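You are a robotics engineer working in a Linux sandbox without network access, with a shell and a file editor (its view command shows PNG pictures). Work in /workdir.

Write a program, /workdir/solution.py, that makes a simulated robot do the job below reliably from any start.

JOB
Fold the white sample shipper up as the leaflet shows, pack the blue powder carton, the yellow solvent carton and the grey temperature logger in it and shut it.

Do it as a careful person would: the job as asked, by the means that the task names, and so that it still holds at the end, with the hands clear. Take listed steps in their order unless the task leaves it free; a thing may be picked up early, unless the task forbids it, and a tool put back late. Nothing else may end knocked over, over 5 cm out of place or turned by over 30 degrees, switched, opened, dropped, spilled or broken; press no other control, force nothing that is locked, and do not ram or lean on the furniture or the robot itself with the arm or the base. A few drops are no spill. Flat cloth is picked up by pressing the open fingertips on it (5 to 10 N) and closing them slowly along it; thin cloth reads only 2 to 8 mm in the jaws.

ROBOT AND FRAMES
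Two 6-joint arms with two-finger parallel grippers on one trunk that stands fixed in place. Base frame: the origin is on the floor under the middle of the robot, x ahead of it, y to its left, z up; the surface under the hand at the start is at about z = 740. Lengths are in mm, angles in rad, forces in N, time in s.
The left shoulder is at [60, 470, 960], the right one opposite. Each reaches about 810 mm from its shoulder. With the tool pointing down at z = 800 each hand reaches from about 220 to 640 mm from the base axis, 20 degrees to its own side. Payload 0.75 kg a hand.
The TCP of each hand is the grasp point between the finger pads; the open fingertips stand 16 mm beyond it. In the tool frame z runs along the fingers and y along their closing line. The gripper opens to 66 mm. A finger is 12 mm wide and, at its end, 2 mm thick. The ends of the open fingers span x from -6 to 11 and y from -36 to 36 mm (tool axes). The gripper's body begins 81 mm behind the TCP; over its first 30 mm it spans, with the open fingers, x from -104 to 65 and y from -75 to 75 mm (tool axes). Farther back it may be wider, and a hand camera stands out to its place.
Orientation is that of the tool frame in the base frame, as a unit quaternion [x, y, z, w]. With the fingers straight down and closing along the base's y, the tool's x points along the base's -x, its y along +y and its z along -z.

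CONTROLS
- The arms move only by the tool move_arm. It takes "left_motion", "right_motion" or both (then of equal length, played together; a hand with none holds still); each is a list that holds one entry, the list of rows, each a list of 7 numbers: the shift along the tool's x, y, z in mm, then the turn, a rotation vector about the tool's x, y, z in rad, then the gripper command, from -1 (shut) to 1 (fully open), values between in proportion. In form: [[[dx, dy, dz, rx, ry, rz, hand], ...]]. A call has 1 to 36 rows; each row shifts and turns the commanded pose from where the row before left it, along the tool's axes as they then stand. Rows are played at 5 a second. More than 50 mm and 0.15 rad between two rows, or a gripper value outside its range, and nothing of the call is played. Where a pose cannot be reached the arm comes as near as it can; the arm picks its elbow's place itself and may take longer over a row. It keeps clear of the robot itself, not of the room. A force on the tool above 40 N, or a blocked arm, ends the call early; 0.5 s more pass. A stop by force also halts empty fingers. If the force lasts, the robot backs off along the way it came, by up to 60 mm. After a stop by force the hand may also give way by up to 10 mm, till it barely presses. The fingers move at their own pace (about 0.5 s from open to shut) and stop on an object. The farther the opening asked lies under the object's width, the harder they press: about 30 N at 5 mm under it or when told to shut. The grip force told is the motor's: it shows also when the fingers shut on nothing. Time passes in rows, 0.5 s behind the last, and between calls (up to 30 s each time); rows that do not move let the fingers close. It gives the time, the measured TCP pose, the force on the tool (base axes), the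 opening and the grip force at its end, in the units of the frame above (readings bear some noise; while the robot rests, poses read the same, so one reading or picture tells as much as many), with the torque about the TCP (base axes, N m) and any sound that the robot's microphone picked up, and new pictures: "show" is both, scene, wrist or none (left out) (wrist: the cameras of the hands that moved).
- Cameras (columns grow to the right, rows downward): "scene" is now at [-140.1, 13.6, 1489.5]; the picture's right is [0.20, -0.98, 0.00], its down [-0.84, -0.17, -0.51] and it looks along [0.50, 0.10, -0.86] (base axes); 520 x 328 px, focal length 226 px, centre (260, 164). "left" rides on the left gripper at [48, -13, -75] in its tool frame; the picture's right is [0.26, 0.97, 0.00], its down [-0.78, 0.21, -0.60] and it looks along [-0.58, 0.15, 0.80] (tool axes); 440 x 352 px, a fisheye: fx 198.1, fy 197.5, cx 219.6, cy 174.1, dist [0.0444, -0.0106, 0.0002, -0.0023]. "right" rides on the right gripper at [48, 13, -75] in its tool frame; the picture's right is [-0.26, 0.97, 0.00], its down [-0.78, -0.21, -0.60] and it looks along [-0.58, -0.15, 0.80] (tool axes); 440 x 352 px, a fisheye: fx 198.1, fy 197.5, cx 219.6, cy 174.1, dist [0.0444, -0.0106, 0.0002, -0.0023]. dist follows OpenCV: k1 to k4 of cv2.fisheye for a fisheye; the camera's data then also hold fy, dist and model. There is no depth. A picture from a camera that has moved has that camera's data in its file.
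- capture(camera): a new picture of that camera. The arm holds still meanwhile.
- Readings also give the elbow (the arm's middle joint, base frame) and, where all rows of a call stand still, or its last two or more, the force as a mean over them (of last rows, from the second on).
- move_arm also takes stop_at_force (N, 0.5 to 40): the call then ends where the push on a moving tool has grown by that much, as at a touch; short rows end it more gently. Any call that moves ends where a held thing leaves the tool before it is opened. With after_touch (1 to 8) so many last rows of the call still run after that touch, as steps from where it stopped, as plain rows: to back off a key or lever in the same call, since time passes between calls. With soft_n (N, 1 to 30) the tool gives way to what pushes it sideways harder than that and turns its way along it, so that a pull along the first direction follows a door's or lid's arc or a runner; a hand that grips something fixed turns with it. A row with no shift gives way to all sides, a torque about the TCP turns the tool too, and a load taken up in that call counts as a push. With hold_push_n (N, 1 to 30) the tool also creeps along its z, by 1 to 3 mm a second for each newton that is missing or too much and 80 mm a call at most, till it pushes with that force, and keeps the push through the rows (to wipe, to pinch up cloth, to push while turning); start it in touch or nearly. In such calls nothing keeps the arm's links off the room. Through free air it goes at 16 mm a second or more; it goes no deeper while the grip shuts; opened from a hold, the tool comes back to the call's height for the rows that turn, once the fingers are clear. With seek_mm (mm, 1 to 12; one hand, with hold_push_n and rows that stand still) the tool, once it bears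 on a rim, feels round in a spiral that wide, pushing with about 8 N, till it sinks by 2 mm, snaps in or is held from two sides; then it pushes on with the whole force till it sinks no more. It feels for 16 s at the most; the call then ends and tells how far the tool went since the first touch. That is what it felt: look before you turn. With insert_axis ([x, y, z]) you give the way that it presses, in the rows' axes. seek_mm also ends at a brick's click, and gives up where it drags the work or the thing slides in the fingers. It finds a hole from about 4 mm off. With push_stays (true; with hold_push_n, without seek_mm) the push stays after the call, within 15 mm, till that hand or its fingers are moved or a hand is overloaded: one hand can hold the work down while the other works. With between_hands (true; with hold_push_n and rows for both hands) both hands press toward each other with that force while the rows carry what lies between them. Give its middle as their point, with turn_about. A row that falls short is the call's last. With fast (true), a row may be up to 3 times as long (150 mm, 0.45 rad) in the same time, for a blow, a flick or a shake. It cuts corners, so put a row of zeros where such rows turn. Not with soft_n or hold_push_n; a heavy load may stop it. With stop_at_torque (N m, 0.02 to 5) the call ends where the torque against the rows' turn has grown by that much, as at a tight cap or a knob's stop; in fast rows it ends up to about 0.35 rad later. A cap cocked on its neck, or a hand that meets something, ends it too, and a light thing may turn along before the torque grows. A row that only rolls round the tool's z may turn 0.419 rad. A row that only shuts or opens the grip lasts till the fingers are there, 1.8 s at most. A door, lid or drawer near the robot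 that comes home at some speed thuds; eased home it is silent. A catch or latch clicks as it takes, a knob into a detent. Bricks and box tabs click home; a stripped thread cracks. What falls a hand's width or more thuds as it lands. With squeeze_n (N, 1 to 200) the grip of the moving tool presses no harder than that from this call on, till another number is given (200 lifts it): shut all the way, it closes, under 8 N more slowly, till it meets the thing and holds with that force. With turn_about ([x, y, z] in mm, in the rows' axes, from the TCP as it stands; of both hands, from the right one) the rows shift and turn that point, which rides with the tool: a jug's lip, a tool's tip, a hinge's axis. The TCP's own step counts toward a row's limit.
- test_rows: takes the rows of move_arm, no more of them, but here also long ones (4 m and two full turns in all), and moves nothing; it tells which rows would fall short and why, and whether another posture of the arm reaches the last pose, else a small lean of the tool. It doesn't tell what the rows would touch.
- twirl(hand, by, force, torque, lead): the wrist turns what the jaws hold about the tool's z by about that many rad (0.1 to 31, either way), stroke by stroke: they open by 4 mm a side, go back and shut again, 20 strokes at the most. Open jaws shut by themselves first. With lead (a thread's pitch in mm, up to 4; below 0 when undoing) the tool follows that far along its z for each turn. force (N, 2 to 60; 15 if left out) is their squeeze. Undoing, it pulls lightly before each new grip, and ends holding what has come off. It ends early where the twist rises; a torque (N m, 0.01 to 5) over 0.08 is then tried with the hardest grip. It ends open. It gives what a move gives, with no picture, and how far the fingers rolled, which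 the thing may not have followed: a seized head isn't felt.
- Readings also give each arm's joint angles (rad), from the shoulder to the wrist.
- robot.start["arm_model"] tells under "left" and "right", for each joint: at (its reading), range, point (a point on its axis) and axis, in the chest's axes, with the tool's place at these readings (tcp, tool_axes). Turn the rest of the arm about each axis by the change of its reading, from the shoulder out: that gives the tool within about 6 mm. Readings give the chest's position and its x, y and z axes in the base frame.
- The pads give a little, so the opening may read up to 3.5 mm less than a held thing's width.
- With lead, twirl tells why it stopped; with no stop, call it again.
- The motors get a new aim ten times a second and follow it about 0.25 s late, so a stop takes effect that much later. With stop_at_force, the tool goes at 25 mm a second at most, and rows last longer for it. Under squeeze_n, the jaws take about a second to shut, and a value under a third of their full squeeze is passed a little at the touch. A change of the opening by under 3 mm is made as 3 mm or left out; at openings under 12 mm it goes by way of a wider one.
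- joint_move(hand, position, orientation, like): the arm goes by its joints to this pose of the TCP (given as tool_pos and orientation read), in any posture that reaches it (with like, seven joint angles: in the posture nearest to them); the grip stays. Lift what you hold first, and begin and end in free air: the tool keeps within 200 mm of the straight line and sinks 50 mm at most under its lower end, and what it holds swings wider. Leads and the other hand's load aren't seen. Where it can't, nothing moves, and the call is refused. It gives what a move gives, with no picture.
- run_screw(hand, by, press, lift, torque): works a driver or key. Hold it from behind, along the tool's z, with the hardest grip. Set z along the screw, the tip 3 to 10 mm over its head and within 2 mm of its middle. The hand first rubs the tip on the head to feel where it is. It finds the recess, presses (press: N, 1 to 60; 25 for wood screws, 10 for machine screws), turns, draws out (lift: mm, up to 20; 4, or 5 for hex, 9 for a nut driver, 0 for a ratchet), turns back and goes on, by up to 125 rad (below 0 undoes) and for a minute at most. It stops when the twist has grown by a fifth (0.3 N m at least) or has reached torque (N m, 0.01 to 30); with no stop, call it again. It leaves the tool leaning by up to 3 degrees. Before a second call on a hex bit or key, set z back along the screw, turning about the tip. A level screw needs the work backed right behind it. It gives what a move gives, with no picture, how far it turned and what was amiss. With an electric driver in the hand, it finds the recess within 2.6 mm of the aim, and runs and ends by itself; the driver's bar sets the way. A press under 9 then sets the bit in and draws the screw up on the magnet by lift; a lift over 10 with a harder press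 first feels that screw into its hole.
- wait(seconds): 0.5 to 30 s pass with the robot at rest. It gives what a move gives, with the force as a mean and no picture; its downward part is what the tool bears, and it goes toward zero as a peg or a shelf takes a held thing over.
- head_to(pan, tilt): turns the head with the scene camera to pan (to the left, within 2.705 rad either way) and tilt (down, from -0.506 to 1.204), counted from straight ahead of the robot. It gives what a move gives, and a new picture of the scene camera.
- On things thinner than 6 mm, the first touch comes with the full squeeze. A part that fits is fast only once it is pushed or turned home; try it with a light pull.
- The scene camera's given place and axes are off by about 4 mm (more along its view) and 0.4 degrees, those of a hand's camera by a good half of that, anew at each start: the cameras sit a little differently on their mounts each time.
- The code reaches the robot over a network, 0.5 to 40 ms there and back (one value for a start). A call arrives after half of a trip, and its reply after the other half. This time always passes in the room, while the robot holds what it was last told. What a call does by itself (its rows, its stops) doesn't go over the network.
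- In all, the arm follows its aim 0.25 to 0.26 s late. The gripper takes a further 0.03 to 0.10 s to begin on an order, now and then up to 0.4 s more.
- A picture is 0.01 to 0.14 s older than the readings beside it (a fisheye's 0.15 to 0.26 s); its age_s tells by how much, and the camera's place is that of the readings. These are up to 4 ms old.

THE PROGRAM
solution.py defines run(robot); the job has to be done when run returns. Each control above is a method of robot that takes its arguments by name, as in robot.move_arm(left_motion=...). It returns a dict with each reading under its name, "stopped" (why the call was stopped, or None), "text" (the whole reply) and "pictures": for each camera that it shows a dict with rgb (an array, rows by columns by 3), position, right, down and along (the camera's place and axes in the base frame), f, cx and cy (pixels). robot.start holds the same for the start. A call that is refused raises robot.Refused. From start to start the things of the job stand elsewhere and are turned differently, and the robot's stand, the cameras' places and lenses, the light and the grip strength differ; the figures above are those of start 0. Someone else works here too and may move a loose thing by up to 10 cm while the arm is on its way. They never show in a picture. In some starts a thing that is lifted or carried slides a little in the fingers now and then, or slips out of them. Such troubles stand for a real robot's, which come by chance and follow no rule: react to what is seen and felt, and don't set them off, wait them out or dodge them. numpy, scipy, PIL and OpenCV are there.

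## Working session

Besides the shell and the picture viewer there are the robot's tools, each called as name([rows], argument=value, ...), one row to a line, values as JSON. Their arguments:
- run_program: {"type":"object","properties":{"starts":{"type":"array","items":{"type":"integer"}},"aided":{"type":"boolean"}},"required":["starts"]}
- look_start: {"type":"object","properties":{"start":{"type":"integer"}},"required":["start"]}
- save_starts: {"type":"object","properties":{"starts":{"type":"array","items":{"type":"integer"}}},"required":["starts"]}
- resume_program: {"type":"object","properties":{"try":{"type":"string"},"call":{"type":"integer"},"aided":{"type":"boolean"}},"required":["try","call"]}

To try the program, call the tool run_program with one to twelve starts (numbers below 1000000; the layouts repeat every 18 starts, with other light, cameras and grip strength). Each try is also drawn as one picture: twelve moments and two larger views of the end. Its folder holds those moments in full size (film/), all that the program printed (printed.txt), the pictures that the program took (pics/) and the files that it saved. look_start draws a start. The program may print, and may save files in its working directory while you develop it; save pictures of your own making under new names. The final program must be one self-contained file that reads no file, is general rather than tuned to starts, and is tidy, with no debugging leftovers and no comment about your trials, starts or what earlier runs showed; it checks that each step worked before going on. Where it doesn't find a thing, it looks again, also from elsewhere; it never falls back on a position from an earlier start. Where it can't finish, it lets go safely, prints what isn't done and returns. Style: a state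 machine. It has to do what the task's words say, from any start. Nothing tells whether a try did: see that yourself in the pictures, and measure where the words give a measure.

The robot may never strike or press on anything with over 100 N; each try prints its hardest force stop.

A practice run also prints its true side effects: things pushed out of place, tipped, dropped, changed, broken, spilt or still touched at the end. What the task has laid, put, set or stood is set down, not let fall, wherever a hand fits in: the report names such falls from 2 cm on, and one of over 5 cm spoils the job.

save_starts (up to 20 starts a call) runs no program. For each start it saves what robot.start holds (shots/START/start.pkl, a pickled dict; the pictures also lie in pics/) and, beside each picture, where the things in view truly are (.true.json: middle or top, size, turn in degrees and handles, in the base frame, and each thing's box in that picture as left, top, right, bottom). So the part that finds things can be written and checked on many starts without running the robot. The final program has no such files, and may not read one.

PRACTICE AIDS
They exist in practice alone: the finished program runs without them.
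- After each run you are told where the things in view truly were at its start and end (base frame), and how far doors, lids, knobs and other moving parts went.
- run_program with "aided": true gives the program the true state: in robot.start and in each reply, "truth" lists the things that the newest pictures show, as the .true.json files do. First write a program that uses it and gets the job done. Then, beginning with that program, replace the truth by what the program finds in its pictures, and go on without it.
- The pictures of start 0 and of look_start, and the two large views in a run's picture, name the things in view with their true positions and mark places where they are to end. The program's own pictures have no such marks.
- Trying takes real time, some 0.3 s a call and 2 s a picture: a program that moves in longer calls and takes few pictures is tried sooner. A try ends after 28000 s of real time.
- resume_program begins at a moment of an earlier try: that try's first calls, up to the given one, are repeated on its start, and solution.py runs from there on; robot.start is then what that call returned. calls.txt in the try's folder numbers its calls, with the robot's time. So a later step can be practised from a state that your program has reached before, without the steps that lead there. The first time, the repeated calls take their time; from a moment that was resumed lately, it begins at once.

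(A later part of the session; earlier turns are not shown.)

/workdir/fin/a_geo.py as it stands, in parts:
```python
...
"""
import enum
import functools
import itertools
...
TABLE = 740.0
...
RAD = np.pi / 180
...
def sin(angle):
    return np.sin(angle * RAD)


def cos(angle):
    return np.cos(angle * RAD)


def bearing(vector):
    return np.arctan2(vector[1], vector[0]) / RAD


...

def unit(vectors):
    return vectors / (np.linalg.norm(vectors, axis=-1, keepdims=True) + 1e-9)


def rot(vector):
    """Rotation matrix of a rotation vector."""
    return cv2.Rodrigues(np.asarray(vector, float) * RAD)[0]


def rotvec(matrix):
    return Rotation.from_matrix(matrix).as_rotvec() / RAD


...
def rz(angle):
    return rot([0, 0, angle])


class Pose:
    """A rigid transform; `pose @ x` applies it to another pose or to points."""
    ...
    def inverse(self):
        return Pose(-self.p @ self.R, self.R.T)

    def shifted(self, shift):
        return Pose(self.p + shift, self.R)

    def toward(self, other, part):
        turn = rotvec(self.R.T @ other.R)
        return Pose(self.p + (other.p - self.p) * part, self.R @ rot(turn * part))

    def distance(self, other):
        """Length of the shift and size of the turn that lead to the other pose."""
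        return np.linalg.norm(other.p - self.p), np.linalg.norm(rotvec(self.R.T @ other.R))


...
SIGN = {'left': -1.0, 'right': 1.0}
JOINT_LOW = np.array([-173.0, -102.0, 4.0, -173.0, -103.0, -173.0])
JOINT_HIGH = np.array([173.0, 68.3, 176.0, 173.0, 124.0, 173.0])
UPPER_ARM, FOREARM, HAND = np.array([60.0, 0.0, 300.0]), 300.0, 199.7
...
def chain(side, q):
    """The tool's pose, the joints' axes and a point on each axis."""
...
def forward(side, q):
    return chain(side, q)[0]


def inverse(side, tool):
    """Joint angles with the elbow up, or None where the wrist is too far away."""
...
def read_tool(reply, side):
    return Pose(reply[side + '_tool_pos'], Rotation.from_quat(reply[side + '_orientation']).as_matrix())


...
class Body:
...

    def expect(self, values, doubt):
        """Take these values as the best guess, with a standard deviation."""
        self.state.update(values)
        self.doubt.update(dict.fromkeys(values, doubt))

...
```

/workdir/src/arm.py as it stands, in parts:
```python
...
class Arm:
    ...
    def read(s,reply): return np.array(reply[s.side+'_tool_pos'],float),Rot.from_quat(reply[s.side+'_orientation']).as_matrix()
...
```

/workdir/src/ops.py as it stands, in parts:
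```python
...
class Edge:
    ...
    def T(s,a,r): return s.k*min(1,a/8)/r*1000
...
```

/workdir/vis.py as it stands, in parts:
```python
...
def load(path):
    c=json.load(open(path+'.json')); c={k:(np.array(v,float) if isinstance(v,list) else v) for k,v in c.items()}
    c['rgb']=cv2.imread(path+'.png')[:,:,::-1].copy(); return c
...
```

```bash
cd /workdir && cut -c1-250 runs/035_start2/printed.txt | head -60; cut -c1-250 runs/037_start2/printed.txt | head -40; python3 -c "
import json;print(json.dumps(json.load(open('shots/0/pics/000_scene.true.json')))[:2500])"
```

```text
78   l err[ 4.4  1.2 -0.7] F[13. -5. -1.] w0.0 
79 grab  r err[ 0.8  0.3 -0.6] F[2. 5. 7.] w8.5 | [412. -13.] -23.0  LFE=90 LS=89 FW=90 WT=85 IW=96 LBE=-1 RFE=90 RS=89 RBE=-1 px=35 lean=5
80 shift  r err[-0.4  0.6 -0.5] F[-21.  -6.   3.] w8.5 | [372. -29.] 32.0  LFE=90 LS=89 FW=90 WT=85 IW=96 LBE=-1 RFE=90 RS=89 RBE=-1 px=35 lean=5
81 LBE  l err[-0.7 -0.1  0.1] F[-2. -4.  4.] w1.9 | [374. -30.] 32.0  LFE=90 LS=89 FW=90 WT=85 IW=96 RFE=90 RS=89 RBE=-1 px=35 lean=5
83   l err[0.4 0.4 0.3] F[ 3. 17.  1.] w1.9 | [373. -28.] 32.0  LFE=90 LS=89 FW=90 WT=85 IW=96 LBE=150 RFE=90 RS=89 RBE=-1 px=35 lean=5
85  | [373. -28.] 32.0  LFE=90 LS=89 FW=90 WT=85 IW=96 LBE=150 RFE=90 RS=89 RBE=-1 px=35 lean=5
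86   l err[ 1.6 -0.7 -0.4] F[ 1.  2. -6.] w20.0 | [373. -28.] 32.0  LFE=90 LS=89 FW=90 WT=85 IW=96 LBE=89 RFE=90 RS=89 RBE=-1 px=35 lean=5
87   l err[-0.1 -1.  -0.4] F[  1. -11.  -2.] w20.0 
88 grab  r err[0.9 0.1 1. ] F[1. 1. 7.] w8.5 | [372. -27.] 32.0  LFE=90 LS=89 FW=90 WT=83 IW=98 LBE=89 RFE=90 RS=89 RBE=-1 px=-55 lean=-20
89 RBE  l err[-0.4  3.2 -0.6] F[-3. 15.  6.] w1.9 | [373. -27.] 32.0  LFE=90 LS=89 FW=90 WT=83 IW=98 LBE=89 RFE=90 RS=89 px=-55 lean=-20
91   l err[-5.1 -1.   0.3] F[-4.  8.  3.] w1.9 | [371. -26.] 33.0  LFE=90 LS=89 FW=90 WT=83 IW=98 LBE=89 RFE=90 RS=89 RBE=151 px=-55 lean=-20
93  | [372. -26.] 32.0  LFE=90 LS=89 FW=90 WT=83 IW=98 LBE=89 RFE=90 RS=89 RBE=152 px=-55 lean=-20
94   l err[ 1.5 -0.7 -0.8] F[-0.  2. -6.] w20.0 | [373. -26.] 32.0  LFE=90 LS=89 FW=90 WT=83 IW=98 LBE=89 RFE=90 RS=89 RBE=90 px=-55 lean=-20
95   l err[ 2.  -0.5 -0.6] F[  4. -10.  -0.] w20.0 
96 grab  r err[ 1.2 -0.5 -0.9] F[7. 3. 8.] w8.1 | [372. -26.] 32.0  LFE=90 LS=89 FW=90 WT=82 IW=99 LBE=89 RFE=90 RS=89 RBE=90
97 shift  r err[ 1.4 -0.3 -0.1] F[-19.  -8.   2.] w8.1 | [384.  11.] 32.0  LFE=90 LS=89 FW=90 WT=82 IW=99 LBE=89 RFE=90 RS=89 RBE=90
98 tilt  r err[ 2.6 -0.4  3.1] F[16.  3. -5.] w8.1 | [387.   8.] 32.0 (767.0, 22) LFE=90 LS=89 FW=90 WT=82 IW=99 LBE=89 RFE=90 RS=89 RBE=90
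99 at wing  l err[-0.3 -0.1 -1.1] F[-5.  6.  6.] w55.9 | [387.   7.] 32.0 (768.0, 22) LFE=90 LS=89 FW=90 WT=82 IW=99 LBE=89 RFE=90 RS=89 RBE=90
100   l err[ 0.5 -1.4 -1.9] F[-5.  4.  5.] w1.9 | [387.   7.] 32.0 (768.0, 22) LFE=90 LS=89 FW=90 WT=81 IW=99 LBE=89 BW=-1 RFE=90 RS=89 LID=1 RBE=90 RW=-1
101 raised  l err[ 2.   0.8 -2.5] F[-9. 20. -0.] w1.9 r err[ 2.  -3.5  0.4] F[-6. -4.  2.] w8.5 | [389.   7.] 31.0 (745.0, 2) LFE=90 LS=89 FW=90 WT=82 IW=99 LBE=89 BW=81 RFE=90 RS=89 LID=7 RBE=90 RW=-1
103   l err[-1.2 -1.3 -2.3] F[  6. -10.  -6.] w1.9 | [386.   9.] 31.0 (743.0, 1) LFE=90 LS=89 FW=90 WT=81 IW=99 LBE=89 BW=50 RFE=90 RS=89 LID=2 RBE=90
105   l err[-0.2 -0.7 -3.4] F[  0. -13.  -5.] w1.9 | [385.  11.] 30.0 (744.0, 2) LFE=90 LS=89 FW=90 WT=81 IW=99 LBE=89 BW=46 RFE=90 RS=89 LID=2 FL=-19 RBE=90 RW=148
107  | [385.  11.] 30.0 (744.0, 2) LFE=90 LS=89 FW=90 WT=81 IW=99 LBE=89 BW=46 RFE=90 RS=89 LID=1 FL=-16 RBE=90 RW=149
108   l err[ 2.1 -0.2 -1.5] F[-0. -0. -7.] w20.0 | [385.  10.] 31.0  LFE=90 LS=89 FW=90 WT=81 IW=100 LBE=89 BW=41 RFE=90 RS=89 RBE=90 RW=88
109   l err[ 0.3 -1.9 -0.3] F[  2. -11.  -0.] w20.0 
110 shift  r err[1.9 1.4 1.7] F[-1. 11. -5.] w8.1 | [395.   4.] -42.0 (744.0, 0) LFE=90 LS=89 FW=90 WT=81 IW=100 LBE=89 BW=41 RFE=90 RS=89 RBE=90 RW=88
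111 LW  l err[-0.3  0.4 -1.7] F[-9. -3.  3.] w1.9 | [395.   4.] -42.0 (745.0, 1) LFE=90 LS=89 FW=90 WT=81 IW=100 LBE=89 BW=50 RFE=90 RS=89 LID=2 RBE=90 RW=88
113   l err[-0.4  2.  -0.6] F[-25.  -3.   1.] w1.9 | [395.   4.] -42.0 (746.0, 2) LFE=90 LS=89 FW=90 WT=80 IW=100 LBE=89 BW=50 RFE=90 RS=89 LW=148 LID=2 FL=-15 RBE=90 RW=88
115  | [395.   3.] -42.0 (746.0, 3) LFE=90 LS=89 FW=90 WT=80 IW=100 LBE=89 BW=50 RFE=90 RS=89 LW=148 LID=2 FL=-15 RBE=90 RW=88
116   l err[ 2.3 -0.2 -2.5] F[-0. -1. -7.] w20.0 | [394.   4.] -42.0 (747.0, 3) LFE=90 LS=89 FW=90 WT=80 IW=100 LBE=89 BW=41 RFE=90 RS=89 LW=88 LID=1 FL=-3 RBE=90 RW=88
117 FL  l err[-0.3  1.1 -1.4] F[-11.  -2.   4.] w1.9 | [395.   5.] -42.0 (748.0, 2) LFE=90 LS=89 FW=90 WT=80 IW=100 LBE=89 BW=45 RFE=90 RS=89 LW=88 LID=1 FL=1 RBE=90 RW=88
118   l err[1.2 2.1 0.3] F[-12.   5.   6.] w1.9 | [395.   3.] -42.0 (748.0, 3) LFE=90 LS=89 FW=90 WT=79 IW=101 LBE=89 BW=43 RFE=90 RS=89 LW=85 LID=6 FL=101 RBE=90 RW=88
120  | [396.   3.] -42.0 (748.0, 3) LFE=90 LS=89 FW=90 WT=79 IW=101 LBE=89 BW=44 RFE=90 RS=89 LW=85 LID=6 FL=102 RBE=90 RW=88
121   l err[ 2.1  0.  -1.5] F[10. -1. -4.] w20.0 | [395.   4.] -42.0 (749.0, 2) LFE=90 LS=89 FW=90 WT=79 IW=101 LBE=89 BW=42 RFE=90 RS=89 LW=85 LID=1 FL=59 RBE=90 RW=88
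131 rim  r err[0.1 1.1 0.3] F[-2. -0. 20.] w0.0 | [384. -29.] 0.0  LFE=90 LS=89 FW=89 WT=81 IW=98 LBE=89 BW=42 RFE=90 RS=89 LW=85 LID=1 FL=59 RBE=90 RW=88
132 behind  l err[ 0.5  0.4 -2.1] F[-7.  5.  5.] w0.0 | [384. -29.] 0.0  LFE=90 LS=89 FW=89 WT=85 IW=94 LBE=89 BW=42 RFE=90 RS=89 LW=85 LID=1 FL=59 RBE=90 RW=88
133 upright  l err[ 1.2  0.8 -2.6] F[-7.  8.  3.] w0.0 | [384. -29.] 0.0 (742.0, 1) LFE=90 LS=89 FW=90 WT=86 IW=93 LBE=90 BW=91 RFE=90 RS=89 LW=85 LID=5 FL=59 RBE=90 RW=88
134 34  l err[ 1.4 -2.   2.1] F[-8. 10.  7.] w44.0 | [384. -29.] 0.0  LFE=90 LS=89 FW=89 WT=88 IW=92 LBE=90 BW=91 RFE=90 RS=89 LW=85 LID=32 FL=59 RBE=90 RW=88
135 45  l err[ 1.3 -2.1  2.1] F[-8.  9.  7.] w55.1 | [384. -29.] 0.0  LFE=90 LS=89 FW=89 WT=88 IW=91 LBE=90 BW=91 RFE=90 RS=89 LW=85 LID=42 FL=59 RBE=90 RW=88
136 wings in  l err[ 1.4 -2.6  2.2] F[-6.  9.  6.] w55.1 | [384. -29.] 0.0  LFE=90 LS=89 FW=89 WT=88 IW=91 LBE=90 BW=91 RFE=90 RS=89 LW=86 LID=55 FL=59 RBE=90 RW=88
137 off rim  r err[ 2.1 -0.1  0.5] F[ 8.  5. -7.] w0.0 | [384. -30.] 0.0  LFE=90 LS=89 FW=89 WT=88 IW=91 LBE=90 BW=91 RFE=90 RS=89 LW=86 LID=56 FL=59 RBE=90 RW=88
138 relax  l err[ 1.4 -0.5 -0.4] F[-7.  7.  7.] w55.5 | [384. -30.] 0.0  LFE=90 LS=89 FW=89 WT=88 IW=91 LBE=90 BW=91 RFE=90 RS=89 LW=87 LID=64 FL=59 RBE=90 RW=88
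139 at flap  r err[ 1.2 -1.3 -0.6] F[-9. -8.  5.] w0.0 | [384. -30.] 0.0  LFE=90 LS=89 FW=89 WT=88 IW=91 LBE=90 BW=91 RFE=90 RS=89 LW=87 LID=64 FL=65 RBE=90 RW=88
140 flap in  r err[0.1 0.2 0.2] F[ -6. -12.   5.] w0.0 | [385. -30.] 0.0  LFE=90 LS=89 FW=89 WT=88 IW=91 LBE=90 BW=90 RFE=90 RS=89 LW=87 LID=66 FL=117 RBE=90 RW=88
141 down  l err[ 2.2  2.7 -0.5] F[-9. 11.  9.] w55.5 r err[0.4 2.6 2.1] F[ 4. -1.  4.] w0.0 | [386. -31.] 0.0  LFE=90 LS=89 FW=89 WT=88 IW=91 LBE=89 BW=87 RFE=90 RS=89 LW=87 LID=78 FL=114 RBE=90 RW=88
142 let flap go  r err[1.4 0.3 1.4] F[ 8.  7. -7.] w0.0 | [386. -33.] 0.0  LFE=90 LS=89 FW=89 WT=88 IW=91 LBE=89 BW=86 RFE=90 RS=89 LW=87 LID=81 FL=92 RBE=90 RW=88
143 home  r err[-0.5 -4.3 -4.5] F[2. 2. 6.] w0.0 | [386. -33.] 0.0  LFE=90 LS=90 FW=89 WT=88 IW=91 LBE=92 BW=89 RFE=90 RS=90 LW=88 LID=94 FL=86 RBE=90 RW=88
144   l err[ 2.2 -0.4 -2.1] F[ 8. -6. -5.] w55.1 
145  | [386. -33.] 0.0  LFE=90 LS=90 FW=89 WT=88 IW=91 LBE=92 BW=89 RFE=90 RS=90 LW=88 LID=94 FL=86 RBE=90 RW=88
146   r err[0.8 0.8 1.5] F[10.  7. -3.] w0.0 | [386. -33.] 0.0  LFE=90 LS=90 FW=89 WT=88 IW=91 LBE=89 BW=87 RFE=90 RS=90 LW=88 LID=95 FL=85 RBE=90 RW=88
148  | [386. -33.] 0.0  LFE=90 LS=90 FW=89 WT=88 IW=91 LBE=89 BW=87 RFE=90 RS=90 LW=88 LID=95 FL=85 RBE=90 RW=88
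{"time_s": 0.0, "things": [{"name": "white sample shipper", "centre": [362.0, 279.0, 741.0], "size": [173.0, 118.0, 3.0], "yaw": 6.0, "tilt": 0, "foot_top_z": [740.0, 743.0], "box": [201, 124, 238, 161]}, {"name": "blue powder carton", "centre": [318.0, -79.0, 755.0], "size": [58.0, 32.0, 31.0], "yaw": 115.0, "tilt": 0, "foot_top_z": [740.0, 771.0], "box": [299, 157, 318, 171]}, {"name": "white sample shipper inside", "top": [362.0, 281.0, 743.0], "size": [146.0, 81.0], "yaw": 6.0}, {"name": "yellow solvent carton", "centre": [312.0, 22.0, 755.0], "size": [58.0, 32.0, 31.0], "yaw": 53.0, "tilt": 0, "foot_top_z": [740.0, 771.0], "box": [273, 152, 290, 170]}, {"name": "grey temperature logger", "centre": [233.0, -63.0, 749.0], "size": [62.0, 34.0, 18.0], "yaw": 54.0, "tilt": 0, "foot_top_z": [740.0, 758.0], "box": [292, 175, 311, 189]}, {"name": "white sample shipper inner wall", "centre": [375.0, 149.0, 741.0], "handles": [[376.0, 136.0, 741.0]], "moves": "turns", "axis": [-1.0, -0.1, 0.0], "pivot": [373.0, 170.0, 741.0], "now": 0.0, "shut_open": [90.0, 0.0], "box": [244, 128, 260, 162]}, {"name": "white sample shipper left front ear", "centre": [263.0, 186.0, 741.0], "handles": [[273.0, 166.0, 741.0]], "moves": "turns", "axis": [-1.0, -0.1, 0.0], "pivot": [259.0, 213.0, 741.0], "now": -0.0, "shut_open": [90.0, 0.0], "box": [229, 162, 245, 171]}, {"name": "white sample shipper wall top", "centre": [372.0, 174.0, 741.0], "moves": "turns", "axis": [-1.0, -0.1, 0.0], "pivot": [372.0, 177.0, 741.0], "now": -0.0, "shut_open": [90.0, 0.0], "box": [243, 128, 250, 162]}, {"name": "white sample shipper front wall", "centre": [370.0, 198.0, 741.0], "moves": "turns", "axis": [-1.0, -0.1, 0.0], "pivot": [368.0, 220.0, 741.0], "now": -0.0, "shut_open": [90.0, 0.0], "box": [231, 126, 248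, 163]}, {"name": "white sample shipper right back ear", "centre": [462.0, 369.0, 741.0], "handles": [[456.0, 387.0, 741.0]], "moves": "turns", "axis": [1.0, 0.1, 0.0], "pivot": [465.0, 345.0, 741.0], "now": 0.0, "shut_open": [90.0, 0.0], "box": [200, 116, 213, 124]}, {"name": "white sample shipper right lid wing", "centre": [444.0, 446.0, 741.0], "handles": [[454.0, 457.0, 741.0]], "moves": "turns", "axis": [0.1, -1.0, 0.0], "pivot": [428.0, 442.0, 741.0], "now": 0.0, "shut_open": [90.0, 0.0], "box": [178, 116, 199, 124]}, {"name": "white sample shipper back wall", "centre": [354.0, 359.0, 741.0], "moves": "turns", "axis": [1.0, 0.1, 0.0], "pivot": [356.0, 338.0, 741.0], "now": -0.0, "sh
```

```bash
cd /workdir && ls runs/037_start2 runs/037_start2/film runs/035_start2/pics | head -60; cat src/kin.py; cat m.sh mont.py; cat t4.py
```

```text
runs/035_start2/pics:
111_scene.json
111_scene.png
113_right.json
113_right.png
113_scene.json
113_scene.png
114_right.json
114_right.png
114_scene.json
114_scene.png
115_left.json
115_left.png
115_scene.json
115_scene.png
117_left.json
117_left.png
117_scene.json
117_scene.png
119_scene.json
119_scene.png
120_left.json
120_left.png
120_scene.json
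120_scene.png
122_right.json
122_right.png
122_scene.json
122_scene.png
123_left.json
123_left.png
123_scene.json
123_scene.png
125_left.json
125_left.png
125_scene.json
125_scene.png
127_scene.json
127_scene.png
128_left.json
128_left.png
128_scene.json
128_scene.png
130_right.json
130_right.png
130_scene.json
130_scene.png
131_right.json
131_right.png
131_scene.json
131_scene.png
132_right.json
132_right.png
132_scene.json
132_scene.png
133_left.json
133_left.png
133_scene.json
133_scene.png
134_left.json
import numpy as np
from scipy.spatial.transform import Rotation as Rot
SIGN={'left':-1.0,'right':1.0}
LO=np.array([-3.054,-1.815,0.035,-3.054,-1.832,-3.054]); HI=np.array([3.054,1.221,3.106,3.054,2.199,3.054])
def rx(a):
    c,s=np.cos(a),np.sin(a); return np.array([[1,0,0],[0,c,-s],[0,s,c]])
def ry(a):
    c,s=np.cos(a),np.sin(a); return np.array([[c,0,s],[0,1,0],[-s,0,c]])
def rz(a):
    c,s=np.cos(a),np.sin(a); return np.array([[c,-s,0],[s,c,0],[0,0,1]])
def chain(h,q):
    s=SIGN[h]; o=np.array([60,-470*s,960.])
    R1=rz(s*q[0]); R2=R1@ry(q[1]); e=o+R2@[60,0,300]
    R3=R2@ry(q[2]); w=e+R3[:,2]*300
    R4=R3@rz(s*q[3]); R5=R4@ry(q[4]); R6=R5@rz(s*q[5])
    p=w+R6[:,2]*199.7
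    axes=np.array([[0,0,s],R1[:,1],R1[:,1],s*R3[:,2],R4[:,1],s*R5[:,2]])
    return p,R6,axes,np.array([o,o,e,w,w,w])
def fk(h,q): return chain(h,q)[:2]
def jac(h,q):
    p,R,a,o=chain(h,q); return np.vstack([np.cross(a,p-o).T,a.T])
def ik(h,p,R):
    s=SIGN[h]; w=p-R[:,2]*199.7-[60,-470*s,960.]
    a1=np.arctan2(w[1],w[0]); r=np.hypot(w[0],w[1]); d=np.hypot(r,w[2]); L=np.hypot(60,300); off=np.arctan2(60,300)
    c=(d*d-L*L-9e4)/(600*L)
    if abs(c)>1: return None
    b=np.arccos(c)
    q2=np.arctan2(r,w[2])-np.arctan2(300*np.sin(b),L+300*c)-off; q3=b+off
    M=(rz(a1)@ry(q2+q3)).T@R
    return np.array([s*a1,q2,q3,s*np.arctan2(M[1,2],M[0,2]),np.arccos(np.clip(M[2,2],-1,1)),s*np.arctan2(M[2,1],-M[2,0])])
def joints(r,h): return np.delete(np.array(r[h+'_joint angles'],float),2)
cd /workdir; ./mk.sh src/kin.py src/arm.py src/box.py src/exp.py src/ops.py src/ops2.py $1; python3 dry.py
import sys,cv2,numpy as np
d=sys.argv[1];k=float(sys.argv[2]);n=int(sys.argv[3]);ims=[]
for f in sys.argv[4:]:
    im=cv2.imread(f'runs/{d}/pics/{f}.png')
    if 'scene' in f: im=cv2.resize(im[80:230,165:352],(440,352),interpolation=cv2.INTER_CUBIC)
    else: im=im[::-1,::-1]
    im=cv2.resize((255*(im/255.)**.8).astype(np.uint8),None,fx=k,fy=k,interpolation=cv2.INTER_CUBIC);cv2.putText(im,f,(3,14),0,.5,(0,255,255),1);ims.append(im)
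while len(ims)%n: ims.append(ims[0]*0)
cv2.imwrite('tmp/a.png',np.vstack([np.hstack(ims[i:i+n]) for i in range(0,len(ims),n)]))
exec(open('tv.py').read())
import glob,os
st=pickle.load(open('shots/2/start.pkl','rb'));E=Eyes(st);E.errors,E.cov=pickle.load(open('tmp/cal2_0.5.pkl','rb'))
SHORT={'left side':'LS','right side':'RS','left front ear':'LFE','right front ear':'RFE','left back ear':'LBE','right back ear':'RBE','front wall':'FW','wall top':'WT','inner wall':'IW','back wall':'BW','lid':'LID','flap':'FL','left wing':'LW','right wing':'RW'}
def cases(run):
    S=[pickle.load(open(f,'rb')) for f in sorted(glob.glob(f'runs/{run}/s*.pkl'),key=lambda f:int(f.split('/s')[-1][:-4]))];k=0
    for num in sorted({os.path.basename(f)[:3] for f in glob.glob(f'runs/{run}/pics/*.png')}):
        P={c:loadpic(f'runs/{run}/pics/{num}_{c}') for c in('scene','left','right') if os.path.exists(f'runs/{run}/pics/{num}_{c}.png')}
        h=[c for c in P if c!='scene']
        if not h: continue
        T=picture_pose(P[h[0]])@E.mounts[h[0]].inverse()
        m=[j for j in range(k,len(S)) if np.linalg.norm(T.p-S[j]['last'][h[0]+'_tool_pos'])<1.5]
        if not m: continue
        k=m[0]+1;yield num,S[m[0]],P
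if __name__=='__main__':
  rng=np.random.default_rng(0);ims=[]
  for run in sys.argv[1:]:
    for num,s,P in cases(run+'_start2'):
        if s['z'][1]>1: continue
        b=Body('shipper',SHIPPER,CARD);tr={n:s['ang'].get(k,0) for n,k in SHORT.items()}
        lock=tr['inner wall']>80
        for n,a in tr.items():
            sg=1 if abs(a)<=3 or lock and ('side' in n or 'front' in n or n in('wall top','inner wall')) else 5
            b.expect({n:a+rng.normal()*sg*.6},sg)
        tag=[l for l in open(f'runs/{run}_start2/printed.txt') if l.startswith(str(s['calls'])+' ')][0].split('err')[0][:-3]
        b.expect(dict(x=s['o'][0]-4.5+rng.normal()*3,y=s['o'][1]-3.4+rng.normal()*3),6);b.expect(dict(yaw=s['yaw']+rng.normal()*2),4)
        V=[E.view(c,p) for c,p in P.items()];r=E.fit(b,V)
        print(run,num,tag.ljust(14),'%3d %.2f'%(len(r),r.std()),np.array([b['x']-s['o'][0]+4.5,b['y']-s['o'][1]+3.2,b['yaw']-s['yaw']]).round(1),np.array([b.doubt[k] for k in('x','y','yaw')]).round(1),' '.join('%s%d%+.0f(%.0f)'%(SHORT[n],a,b[n]-a,b.doubt[n]) for n,a in tr.items() if abs(a)>3 and 1<b.doubt[n]<3.5 or abs(b[n]-a)>3 and abs(a)<=3))
        ims.append((run+num,np.hstack([cv2.resize(draw(V[0],b,3)[240:690,495:1056],(440,352)),draw(V[1],b,1)])))
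  pickle.dump(ims,open('tmp/ims.pkl','wb'))
```

View /workdir/start0/pics/000_scene.png

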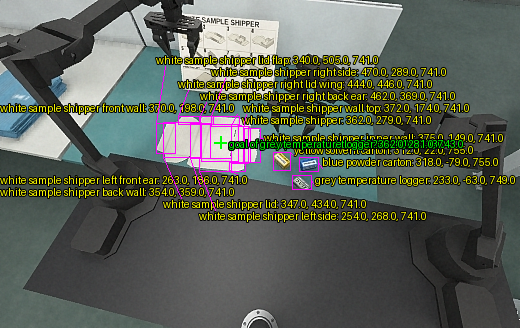

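```bash
cd /workdir && tail -12 runs/033_start2/printed.txt | cut -c1-420; grep -h -o "[^.]*out of reach[^\"]*" -r runs/*/printed.txt | sort | uniq -c | cut -c1-400 | head; tail -5 runs/033_start2/calls.txt | cut -c1-200; python3 - <<'E'
import pickle,json,numpy as np
for n in range(18):
    s=pickle.load(open(f'shots/{n}/start.pkl','rb'));T=json.load(open(f'shots/{n}/pics/000_scene.true.json'))['things']
    print(n,s['left_tool_pos'],s['right_tool_pos'],s['head pan, tilt'],T[0]['foot_top_z'],T[0]['centre'][:2],T[0]['yaw'],s['chest position'])
E
```

```text
right_orientation: [0.982, -0.191, 0.006, -0.007]
right_contact_force: [-2.1, -2.1, 0.6]
right_wrist_torque: [-0.06, 0.07, 0.01]
right_width: 30.0
right_finger_force: 0.0
right_joint angles: [0.881, 0.859, 0.0, 1.25, -0.005, 1.016, -1.873]
right_elbow: [229.0, -265.0, 1111.0]
right hand out of reach, approached as far as the arm can: row 1 (row 1: the arm can't take that pose from this posture; short by 0.0 mm and 0.07 rad)
right joints allow a turn about the tool's z of: [4.887, -1.047]
chest position: [-0.2, -0.0, 959.9]
chest axes: [[1.0, 0.0, 0.0004], [0.0, 1.0, 0.0], [-0.0004, 0.0, 1.0]]
head pan, tilt: [0.0, 0.949]
      1     if 'out of reach' in s.last['text']: raise RuntimeError(s.last['text'])
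      4     if r['stopped'] or 'out of reach' in r['text']: raise Stopped(r['text'])
      1 0 left hand out of reach, approached as far as the arm can: row 9 (row 9: joint 6 at its end (1 is at the shoulder); short by 7.0 mm and 0.052 rad) box [431. 125.] -23.0 (741.0, 0) 
      1 left hand out of reach, approached as far as the arm can: row 3 (row 3: the arm would meet the robot's body; short by 22.0 mm and 0.0 rad)
      1 left hand out of reach, approached as far as the arm can: row 9 (row 9: joint 6 at its end (1 is at the shoulder); short by 7.0 mm and 0.052 rad)
      1 right hand out of reach, approached as far as the arm can: row 1 (row 1: the arm can't take that pose from this posture; short by 0.0 mm and 0.07 rad)
64 189.6 s move_arm
65 191.5 s move_arm
66 193.1 s move_arm
67 194.6 s move_arm
68 196.4 s move_arm
0 [436.4, 374.8, 1062.3] [289.6, 11.2, 972.5] [0.201, 1.033] [740.0, 743.0] [362.0, 279.0] 6.0 [0.0, 0.0, 960.2]
1 [372.4, 263.3, 988.5] [289.2, -20.0, 1051.6] [0.503, 1.049] [740.0, 743.0] [424.0, 244.0] 60.0 [0.1, -0.0, 960.0]
2 [337.4, 106.6, 1006.7] [380.7, -172.6, 984.3] [-0.379, 0.972] [740.0, 743.0] [431.0, 125.0] -23.0 [0.1, -0.0, 959.9]
3 [323.0, 146.3, 1026.2] [334.2, -116.7, 1018.5] [0.024, 0.972] [740.0, 743.0] [472.0, 174.0] 70.0 [0.0, 0.1, 959.9]
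4 [406.1, 396.7, 1033.7] [289.5, 0.4, 994.5] [-0.063, 0.836] [740.0, 743.0] [317.0, 333.0] -79.0 [-0.1, 0.0, 960.0]
5 [414.9, 307.7, 1035.2] [348.1, -63.0, 970.7] [-0.136, 0.763] [740.0, 743.0] [397.0, 237.0] -69.0 [-0.1, -0.1, 959.9]
6 [315.9, 161.6, 1061.8] [275.5, -90.9, 1068.0] [0.279, 1.016] [740.0, 743.0] [484.0, 194.0] -25.0 [0.1, 0.1, 960.1]
7 [331.7, 125.5, 996.4] [326.6, -136.2, 1006.5] [-0.105, 0.702] [740.0, 743.0] [450.0, 166.0] -3.0 [0.2, -0.0, 959.9]
8 [370.4, 360.4, 1053.7] [354.0, -2.8, 978.7] [0.265, 1.016] [740.0, 743.0] [338.0, 344.0] 42.0 [0.1, 0.1, 960.0]
9 [350.7, 228.4, 976.3] [339.9, -96.9, 1026.1] [0.098, 1.021] [740.0, 743.0] [388.0, 269.0] -94.0 [-0.0, 0.1, 959.8]
10 [364.1, 282.5, 1050.1] [342.7, -86.8, 973.7] [0.168, 0.761] [740.0, 743.0] [465.0, 260.0] -13.0 [-0.0, 0.0, 960.0]
11 [342.5, 379.9, 1063.9] [289.4, 15.6, 975.8] [0.265, 0.871] [740.0, 743.0] [456.0, 329.0] -158.0 [0.0, 0.1, 959.9]
12 [401.4, 240.8, 1009.6] [282.6, -66.5, 1068.6] [0.183, 0.864] [740.0, 743.0] [515.0, 213.0] 120.0 [-0.1, -0.0, 959.9]
13 [402.5, 327.2, 1004.0] [344.9, -79.0, 1021.9] [0.428, 0.768] [740.0, 743.0] [561.0, 250.0] 0.0 [0.0, 0.0, 960.0]
14 [440.0, 260.0, 973.5] [349.0, -58.5, 999.9] [0.106, 0.845] [740.0, 743.0] [549.0, 216.0] 0.0 [0.2, 0.1, 960.0]
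15 [356.7, 437.3, 1061.0] [290.0, -8.5, 1064.0] [0.442, 1.059] [740.0, 743.0] [254.0, 307.0] 24.0 [0.1, -0.1, 960.1]
16 [409.7, 244.8, 1023.7] [338.6, -102.9, 984.5] [0.429, 0.92] [740.0, 743.0] [462.0, 234.0] -13.0 [-0.2, 0.1, 959.8]
17 [401.5, 329.4, 1018.3] [353.7, -13.9, 986.5] [-0.042, 0.991] [740.0, 743.0] [320.0, 231.0] -84.0 [-0.0, 0.0, 959.8]
```

```bash
cd /workdir
python3 - <<'E'
import re
s=open('/workdir/fin/a_geo.py').read()
s=s.replace("JOINT_LOW = np.array([-173.0, -102.0, 4.0, -173.0, -103.0, -173.0])","JOINT_LOW = np.array([-173.0, -102.0, 29.0, -173.0, 8.0, -173.0])")
s=s.replace("import enum\n","import collections\nimport copy\nimport enum\n")
s=s.replace('''    def expect(self, values, doubt):''','''    def copy(self):
        twin = copy.copy(self)
        twin.state, twin.doubt = dict(self.state), dict(self.doubt)
        return twin

    def expect(self, values, doubt):''')
s=s.replace('''def unit(vectors):''','''def level(angle):
    """The horizontal unit vector with this bearing."""
    return np.array([cos(angle), sin(angle), 0.0])


def unit(vectors):''')
open('/workdir/fin/a_geo.py','w').write(s)
E
cat > fin/c_arm.py <<'E'
# ---------------------------------------------------------------------------- the arms

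OPEN = 66.0
TIP = np.array([5.0, 0.0, 16.0])
PLATE_EDGE, PLATE_TOP = 185.0, 832.0
NO_FORCE = np.zeros(3)


class Setback(Exception):
    """A step has not worked."""


class Unreachable(Setback):
    """A planned motion is beyond the arm, or its way is not free."""


def pointing(heading, lean=(0, 0)):
    """Fingers down, the tool's x toward the heading, and the wrist leaning toward x and y."""
    return rot([-lean[1], lean[0], 0]) @ rz(heading) @ np.diag([1.0, -1.0, -1.0])


def tips_at(point, R, beside=0):
    """The tool pose that has the fingertips' middle, or a spot beside it on the closing line, at a point."""
    return Pose(np.asarray(point) - R @ (TIP + [0, beside, 0]), R)


def steps_to(first, last, step):
    """Evenly spaced values that lead from the first to the last, without the first."""
    return np.linspace(first, last, max(1, int(np.ceil(abs(last - first) / step))) + 1)[1:]


def cuboid(xs, ys, zs):
    return np.array(list(itertools.product(xs, ys, zs)), float)


@functools.lru_cache(maxsize=None)
def hand_shape(width):
    """The gripper in its tool frame: the faces of its convex parts, and points all over them."""
    finger = np.vstack([cuboid((0, 10), (0, 2), (16,)), cuboid((-26, 28), (0, 28), (-55,)),
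                        cuboid((-22, 20), (4, 26), (-80,))]) + [0, width / 2, 0]
    parts = [finger, finger * [1, -1, 1],
             cuboid((-18, 15), (-75, 75), (-103, -80)), cuboid((-35, 22), (-28, 28), (-215, -95)),
             cuboid((-104, -35), (-22, 22), (-142, -97)), cuboid((15, 64), (-24, 24), (-96, -70))]
    between = np.array([a + (b - a) * k / 8 for part in parts for a, b in itertools.combinations(part, 2)
                        for k in range(1, 8)])
    between = between[np.unique((between / 14).round(), axis=0, return_index=True)[1]]
    return [np.unique(ConvexHull(part).equations.round(4), axis=0) for part in parts], np.vstack(parts + [between])


class Arm:
    """One arm's planned state, and the commands that get its soft, sticky joints there.

    Joint angles are kept as they would read; `offsets` lead from them to the true angles.
    """

    STIFFNESS = np.array([146, 250, 230, 60, 100, 10.4]) * RAD
    SAG = np.array([0, 0.19, 0.12, 1.0, 0.4, 0])
    DRY_FRICTION = np.array([0.13, 0.38, 0.36, 0.1, 0.2, 0.1])
    LOAD_FRICTION = np.array([0, 0.105, 0, 0, 0, 0])

    def __init__(self, side):
        self.side, self.sign = side, SIGN[side]
        self.offsets, self.slip = np.zeros(6), np.zeros(6)
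        self.q = self.command = None
        self.width, self.force = OPEN, NO_FORCE
        self.rest = Pose((290, -450 * self.sign, 1000), pointing(180))

    def path(self):
        return Path(self)

    def pose_at(self, q):
        return forward(self.side, q + self.offsets)

    def solve(self, pose):
        q = inverse(self.side, pose)
        if q is None or (q - self.offsets < JOINT_LOW).any() or (q - self.offsets > JOINT_HIGH).any():
            raise Unreachable(f'the {self.side} arm does not reach {pose.p.round()}')
        return q - self.offsets

    def jacobian(self, q, point=TIP):
        """How a point of the tool moves, and how the tool turns, with each joint (per radian)."""
        tool, axes, origins = chain(self.side, q + self.offsets)
        return np.vstack([np.cross(axes, tool @ point - origins).T, axes.T])

    def points(self):
        """Points all over the hand and the forearm."""
        tool, _, origins = chain(self.side, self.q + self.offsets)
        forearm = np.linspace(origins[2], origins[3], 15)[:, None] + cuboid(*[(-22, 22)] * 3)
        return np.vstack([tool @ hand_shape(2 * round(self.width / 2))[1], forearm.reshape(-1, 3)])

    def clearance(self, q, width, points):
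        """The gap between the hand or forearm and these points, the robot's plate or the table."""
        tool, _, origins = chain(self.side, q + self.offsets)
        faces, own = hand_shape(2 * round(width / 2))
        placed = tool @ own
        gaps = [np.maximum(placed[:, 0] - PLATE_EDGE, placed[:, 2] - PLATE_TOP).min() + 10,
                placed[own[:, 2] < -50, 2].min() - TABLE]
        local = tool.inverse() @ points
        local = local[np.linalg.norm(local - [0, 0, -100], axis=1) < 190]
        gaps += [(local @ part[:, :3].T + part[:, 3]).max(1).min(initial=60) for part in faces]
        way = unit(origins[3] - origins[2])
        nearest = origins[2] + np.clip((points - origins[2]) @ way, 0, FOREARM)[:, None] * way
        return min(*gaps, np.linalg.norm(points - nearest, axis=1).min(initial=100) - 35)

    def aim(self, q, force, lead):
        """The pose to command so that the arm stands at q and its fingertips exert the force."""
        self.slip = np.clip(self.slip + lead + (q - self.q) / 0.1, -1, 1)
        self.q, self.force = q, force
        tool, axes, origins = chain(self.side, q)
        masses = ((1, origins[1:3].mean(0), 0.8), (2, origins[2:4].mean(0), 0.7), (5, origins[3] + tool.R[:, 2] * 70, 0.9))
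        weight = sum(np.cross(axes, centre - origins)[:, 2] * (np.arange(6) <= link) * mass
                     for link, centre, mass in masses) * -9.81e-3
        push = force @ self.jacobian(q)[:3] / 1000
        friction = self.slip * (self.DRY_FRICTION + self.LOAD_FRICTION * abs(weight - push))
        return forward(self.side, q - self.SAG * weight + push / self.STIFFNESS + friction)

    def row(self, target, width):
        step = self.command.inverse() @ target
        self.command, self.width = target, width
        return [float(value) for value in (*step.p, *rotvec(step.R) * RAD, 2 * width / OPEN - 1)]


class Path:
    """A motion of one arm, built up row by row: joint angles, opening and force at the fingertips."""

    def __init__(self, arm):
        self.arm, self.q, self.width, self.force = arm, arm.q, arm.width, arm.force
        self.steps = []

    @property
    def pose(self):
        return self.arm.pose_at(self.q)

    def _add(self, q, lead=0):
        self.q = q
        self.steps.append((q, self.width, self.force, lead))

    def to(self, pose, force=None):
        """One row to a pose close by."""
        q = self.arm.solve(pose)
        if abs(q - self.q).max() > 60:
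            raise Unreachable(f'the {self.arm.side} wrist would flip over')
        self.force = self.force if force is None else np.array(force, float)
        self._add(q)
        return self

    def line(self, pose, step=25, force=None):
        start, first = self.pose, self.force
        shift, turn = start.distance(pose)
        for part in steps_to(0, 1, 1 / max(shift / step, turn / min(6.3, 0.57 * step), 1)):
            self.to(start.toward(pose, part), None if force is None else first + (force - first) * part)
        return self

    def by(self, shift, step=25):
        return self.line(self.pose.shifted(shift), step)

    def back(self, distance):
        """Withdraw along the fingers."""
        return self.by(-distance * self.pose.R[:, 2])

    def swing(self, pose):
        """Go to a pose by the joints."""
        start, goal = self.q, self.arm.solve(pose)
        poses = [self.arm.pose_at(q) for q in np.linspace(start, goal, 9)]
        pace = (np.array([a.distance(b) for a, b in zip(poses, poses[1:])]) / [40, 7.8]).max()
        for part in steps_to(0, 1, 1 / max(8 * pace, 1)):
            self._add(start + (goal - start) * part)
        return self

    def grip(self, width, rows=0):
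        self.width = width
        return self.pause(rows)

    def press(self, force, rows=3):
        for value in np.linspace(self.force, force, rows + 1)[1:]:
            self.force = value
            self._add(self.q)
        return self

    def ease(self, way, rows):
        """Take up the joints' friction for a motion that will set off this way."""
        lead = np.sign(np.linalg.solve(self.arm.jacobian(self.q), [*way, 0, 0, 0]).round(5)) * 2 / rows
        for _ in range(rows):
            self._add(self.q, lead)
        return self

    def pause(self, rows):
        for _ in range(rows):
            self._add(self.q)
        return self

    def gaps(self, points):
        return np.array([self.arm.clearance(q, width, points) for q, width, _, _ in self.steps])


class Rig:
    """Plays paths on the robot and keeps its newest readings."""

    def __init__(self, robot):
        self.robot, self.reply, self.clicks = robot, robot.start, 0
        self.left, self.right = self.arms = Arm('left'), Arm('right')

    def call(self, name, **arguments):
        try:
            reply = getattr(self.robot, name)(**arguments)
        except self.robot.Refused as refusal:
            raise Unreachable(str(refusal)) from None
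        self.reply = {**self.reply, **reply}
        self.clicks += sum(line.count('click') for line in reply['text'].splitlines() if line.startswith('heard'))
        return reply

    def joints(self, arm):
        return np.delete(self.reply[arm.side + '_joint angles'], 2) / RAD

    def tool(self, arm):
        """Where the tool truly is by the readings."""
        return arm.pose_at(inverse(arm.side, read_tool(self.reply, arm.side)))

    def opening(self, arm):
        return self.reply[arm.side + '_width']

    def settle(self, arm, pose):
        """Go to a pose in free air by the robot's own planner, which makes the commanded pose known."""
        like = np.insert(inverse(arm.side, pose), 2, 0) * RAD
        self.call('joint_move', hand=arm.side, position=pose.p.tolist(),
                  orientation=Rotation.from_matrix(pose.R).as_quat().tolist(), like=like.tolist())
        arm.command, arm.q, arm.force, arm.slip = pose, self.joints(arm), NO_FORCE, np.zeros(6)

    def play(self, *paths, show='none', **options):
        length = max(len(path.steps) for path in paths)
        motions = {path.arm.side + '_motion': [] for path in paths}
        for steps in zip(*(path.pause(length - len(path.steps)).steps for path in paths)):
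            moves = [(path.arm, path.arm.command, path.arm.aim(q, force, lead), width)
                     for path, (q, width, force, lead) in zip(paths, steps)]
            pieces = int((np.array([start.distance(end) for _, start, end, _ in moves]) / [49, 8.5]).max()) + 1
            for (arm, start, end, width), rows in zip(moves, motions.values()):
                rows += [arm.row(start.toward(end, (k + 1) / pieces), width) for k in range(pieces)]
        length = len(rows)
        for first in range(0, length, 36):
            reply = self.call('move_arm', show=show if first + 36 >= length else 'none', **options,
                              **{name: [rows[first:first + 36]] for name, rows in motions.items()})
            short = [line for line in reply['text'].splitlines() if 'out of reach' in line]
            if reply['stopped'] or short:
                raise Setback(f"a move ended early: {reply['stopped'] or short[0]}")
        return reply

    def wait(self, seconds):
        self.call('wait', seconds=seconds)
E
cat > tmp/t.py <<'E'
exec(open('fin/a_geo.py').read());exec(open('fin/c_arm.py').read())
G={};exec(open('src/kin.py').read()+open('src/arm.py').read(),G)
for side in SIGN:
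    a=Arm(side);b=G['Arm'](side);P=Pose((400,-50*SIGN[side],780),pointing(160,(10,-20*SIGN[side])))
    a.q=a.solve(P)-1;b.q=np.radians(a.q);f=np.array([3,4,-10.])
    c=a.aim(a.solve(P),f,0);d=b.aim(b.solve((P.p,P.R)),f,0);print(c.p-d[0],abs(c.R-d[1]).max(),c.p-P.p)
print(len(hand_shape(20)[1]))
E
python3 tmp/t.py
```

```text
[-1.13686838e-13  1.13686838e-13 -2.27373675e-13] 4.996003610813204e-16 [ 3.58861261 11.80208597 -7.84326926]
[-1.13686838e-13 -1.13686838e-13 -3.41060513e-13] 4.996003610813204e-16 [-1.41515536 -0.03553032 -3.21078061]
469
```

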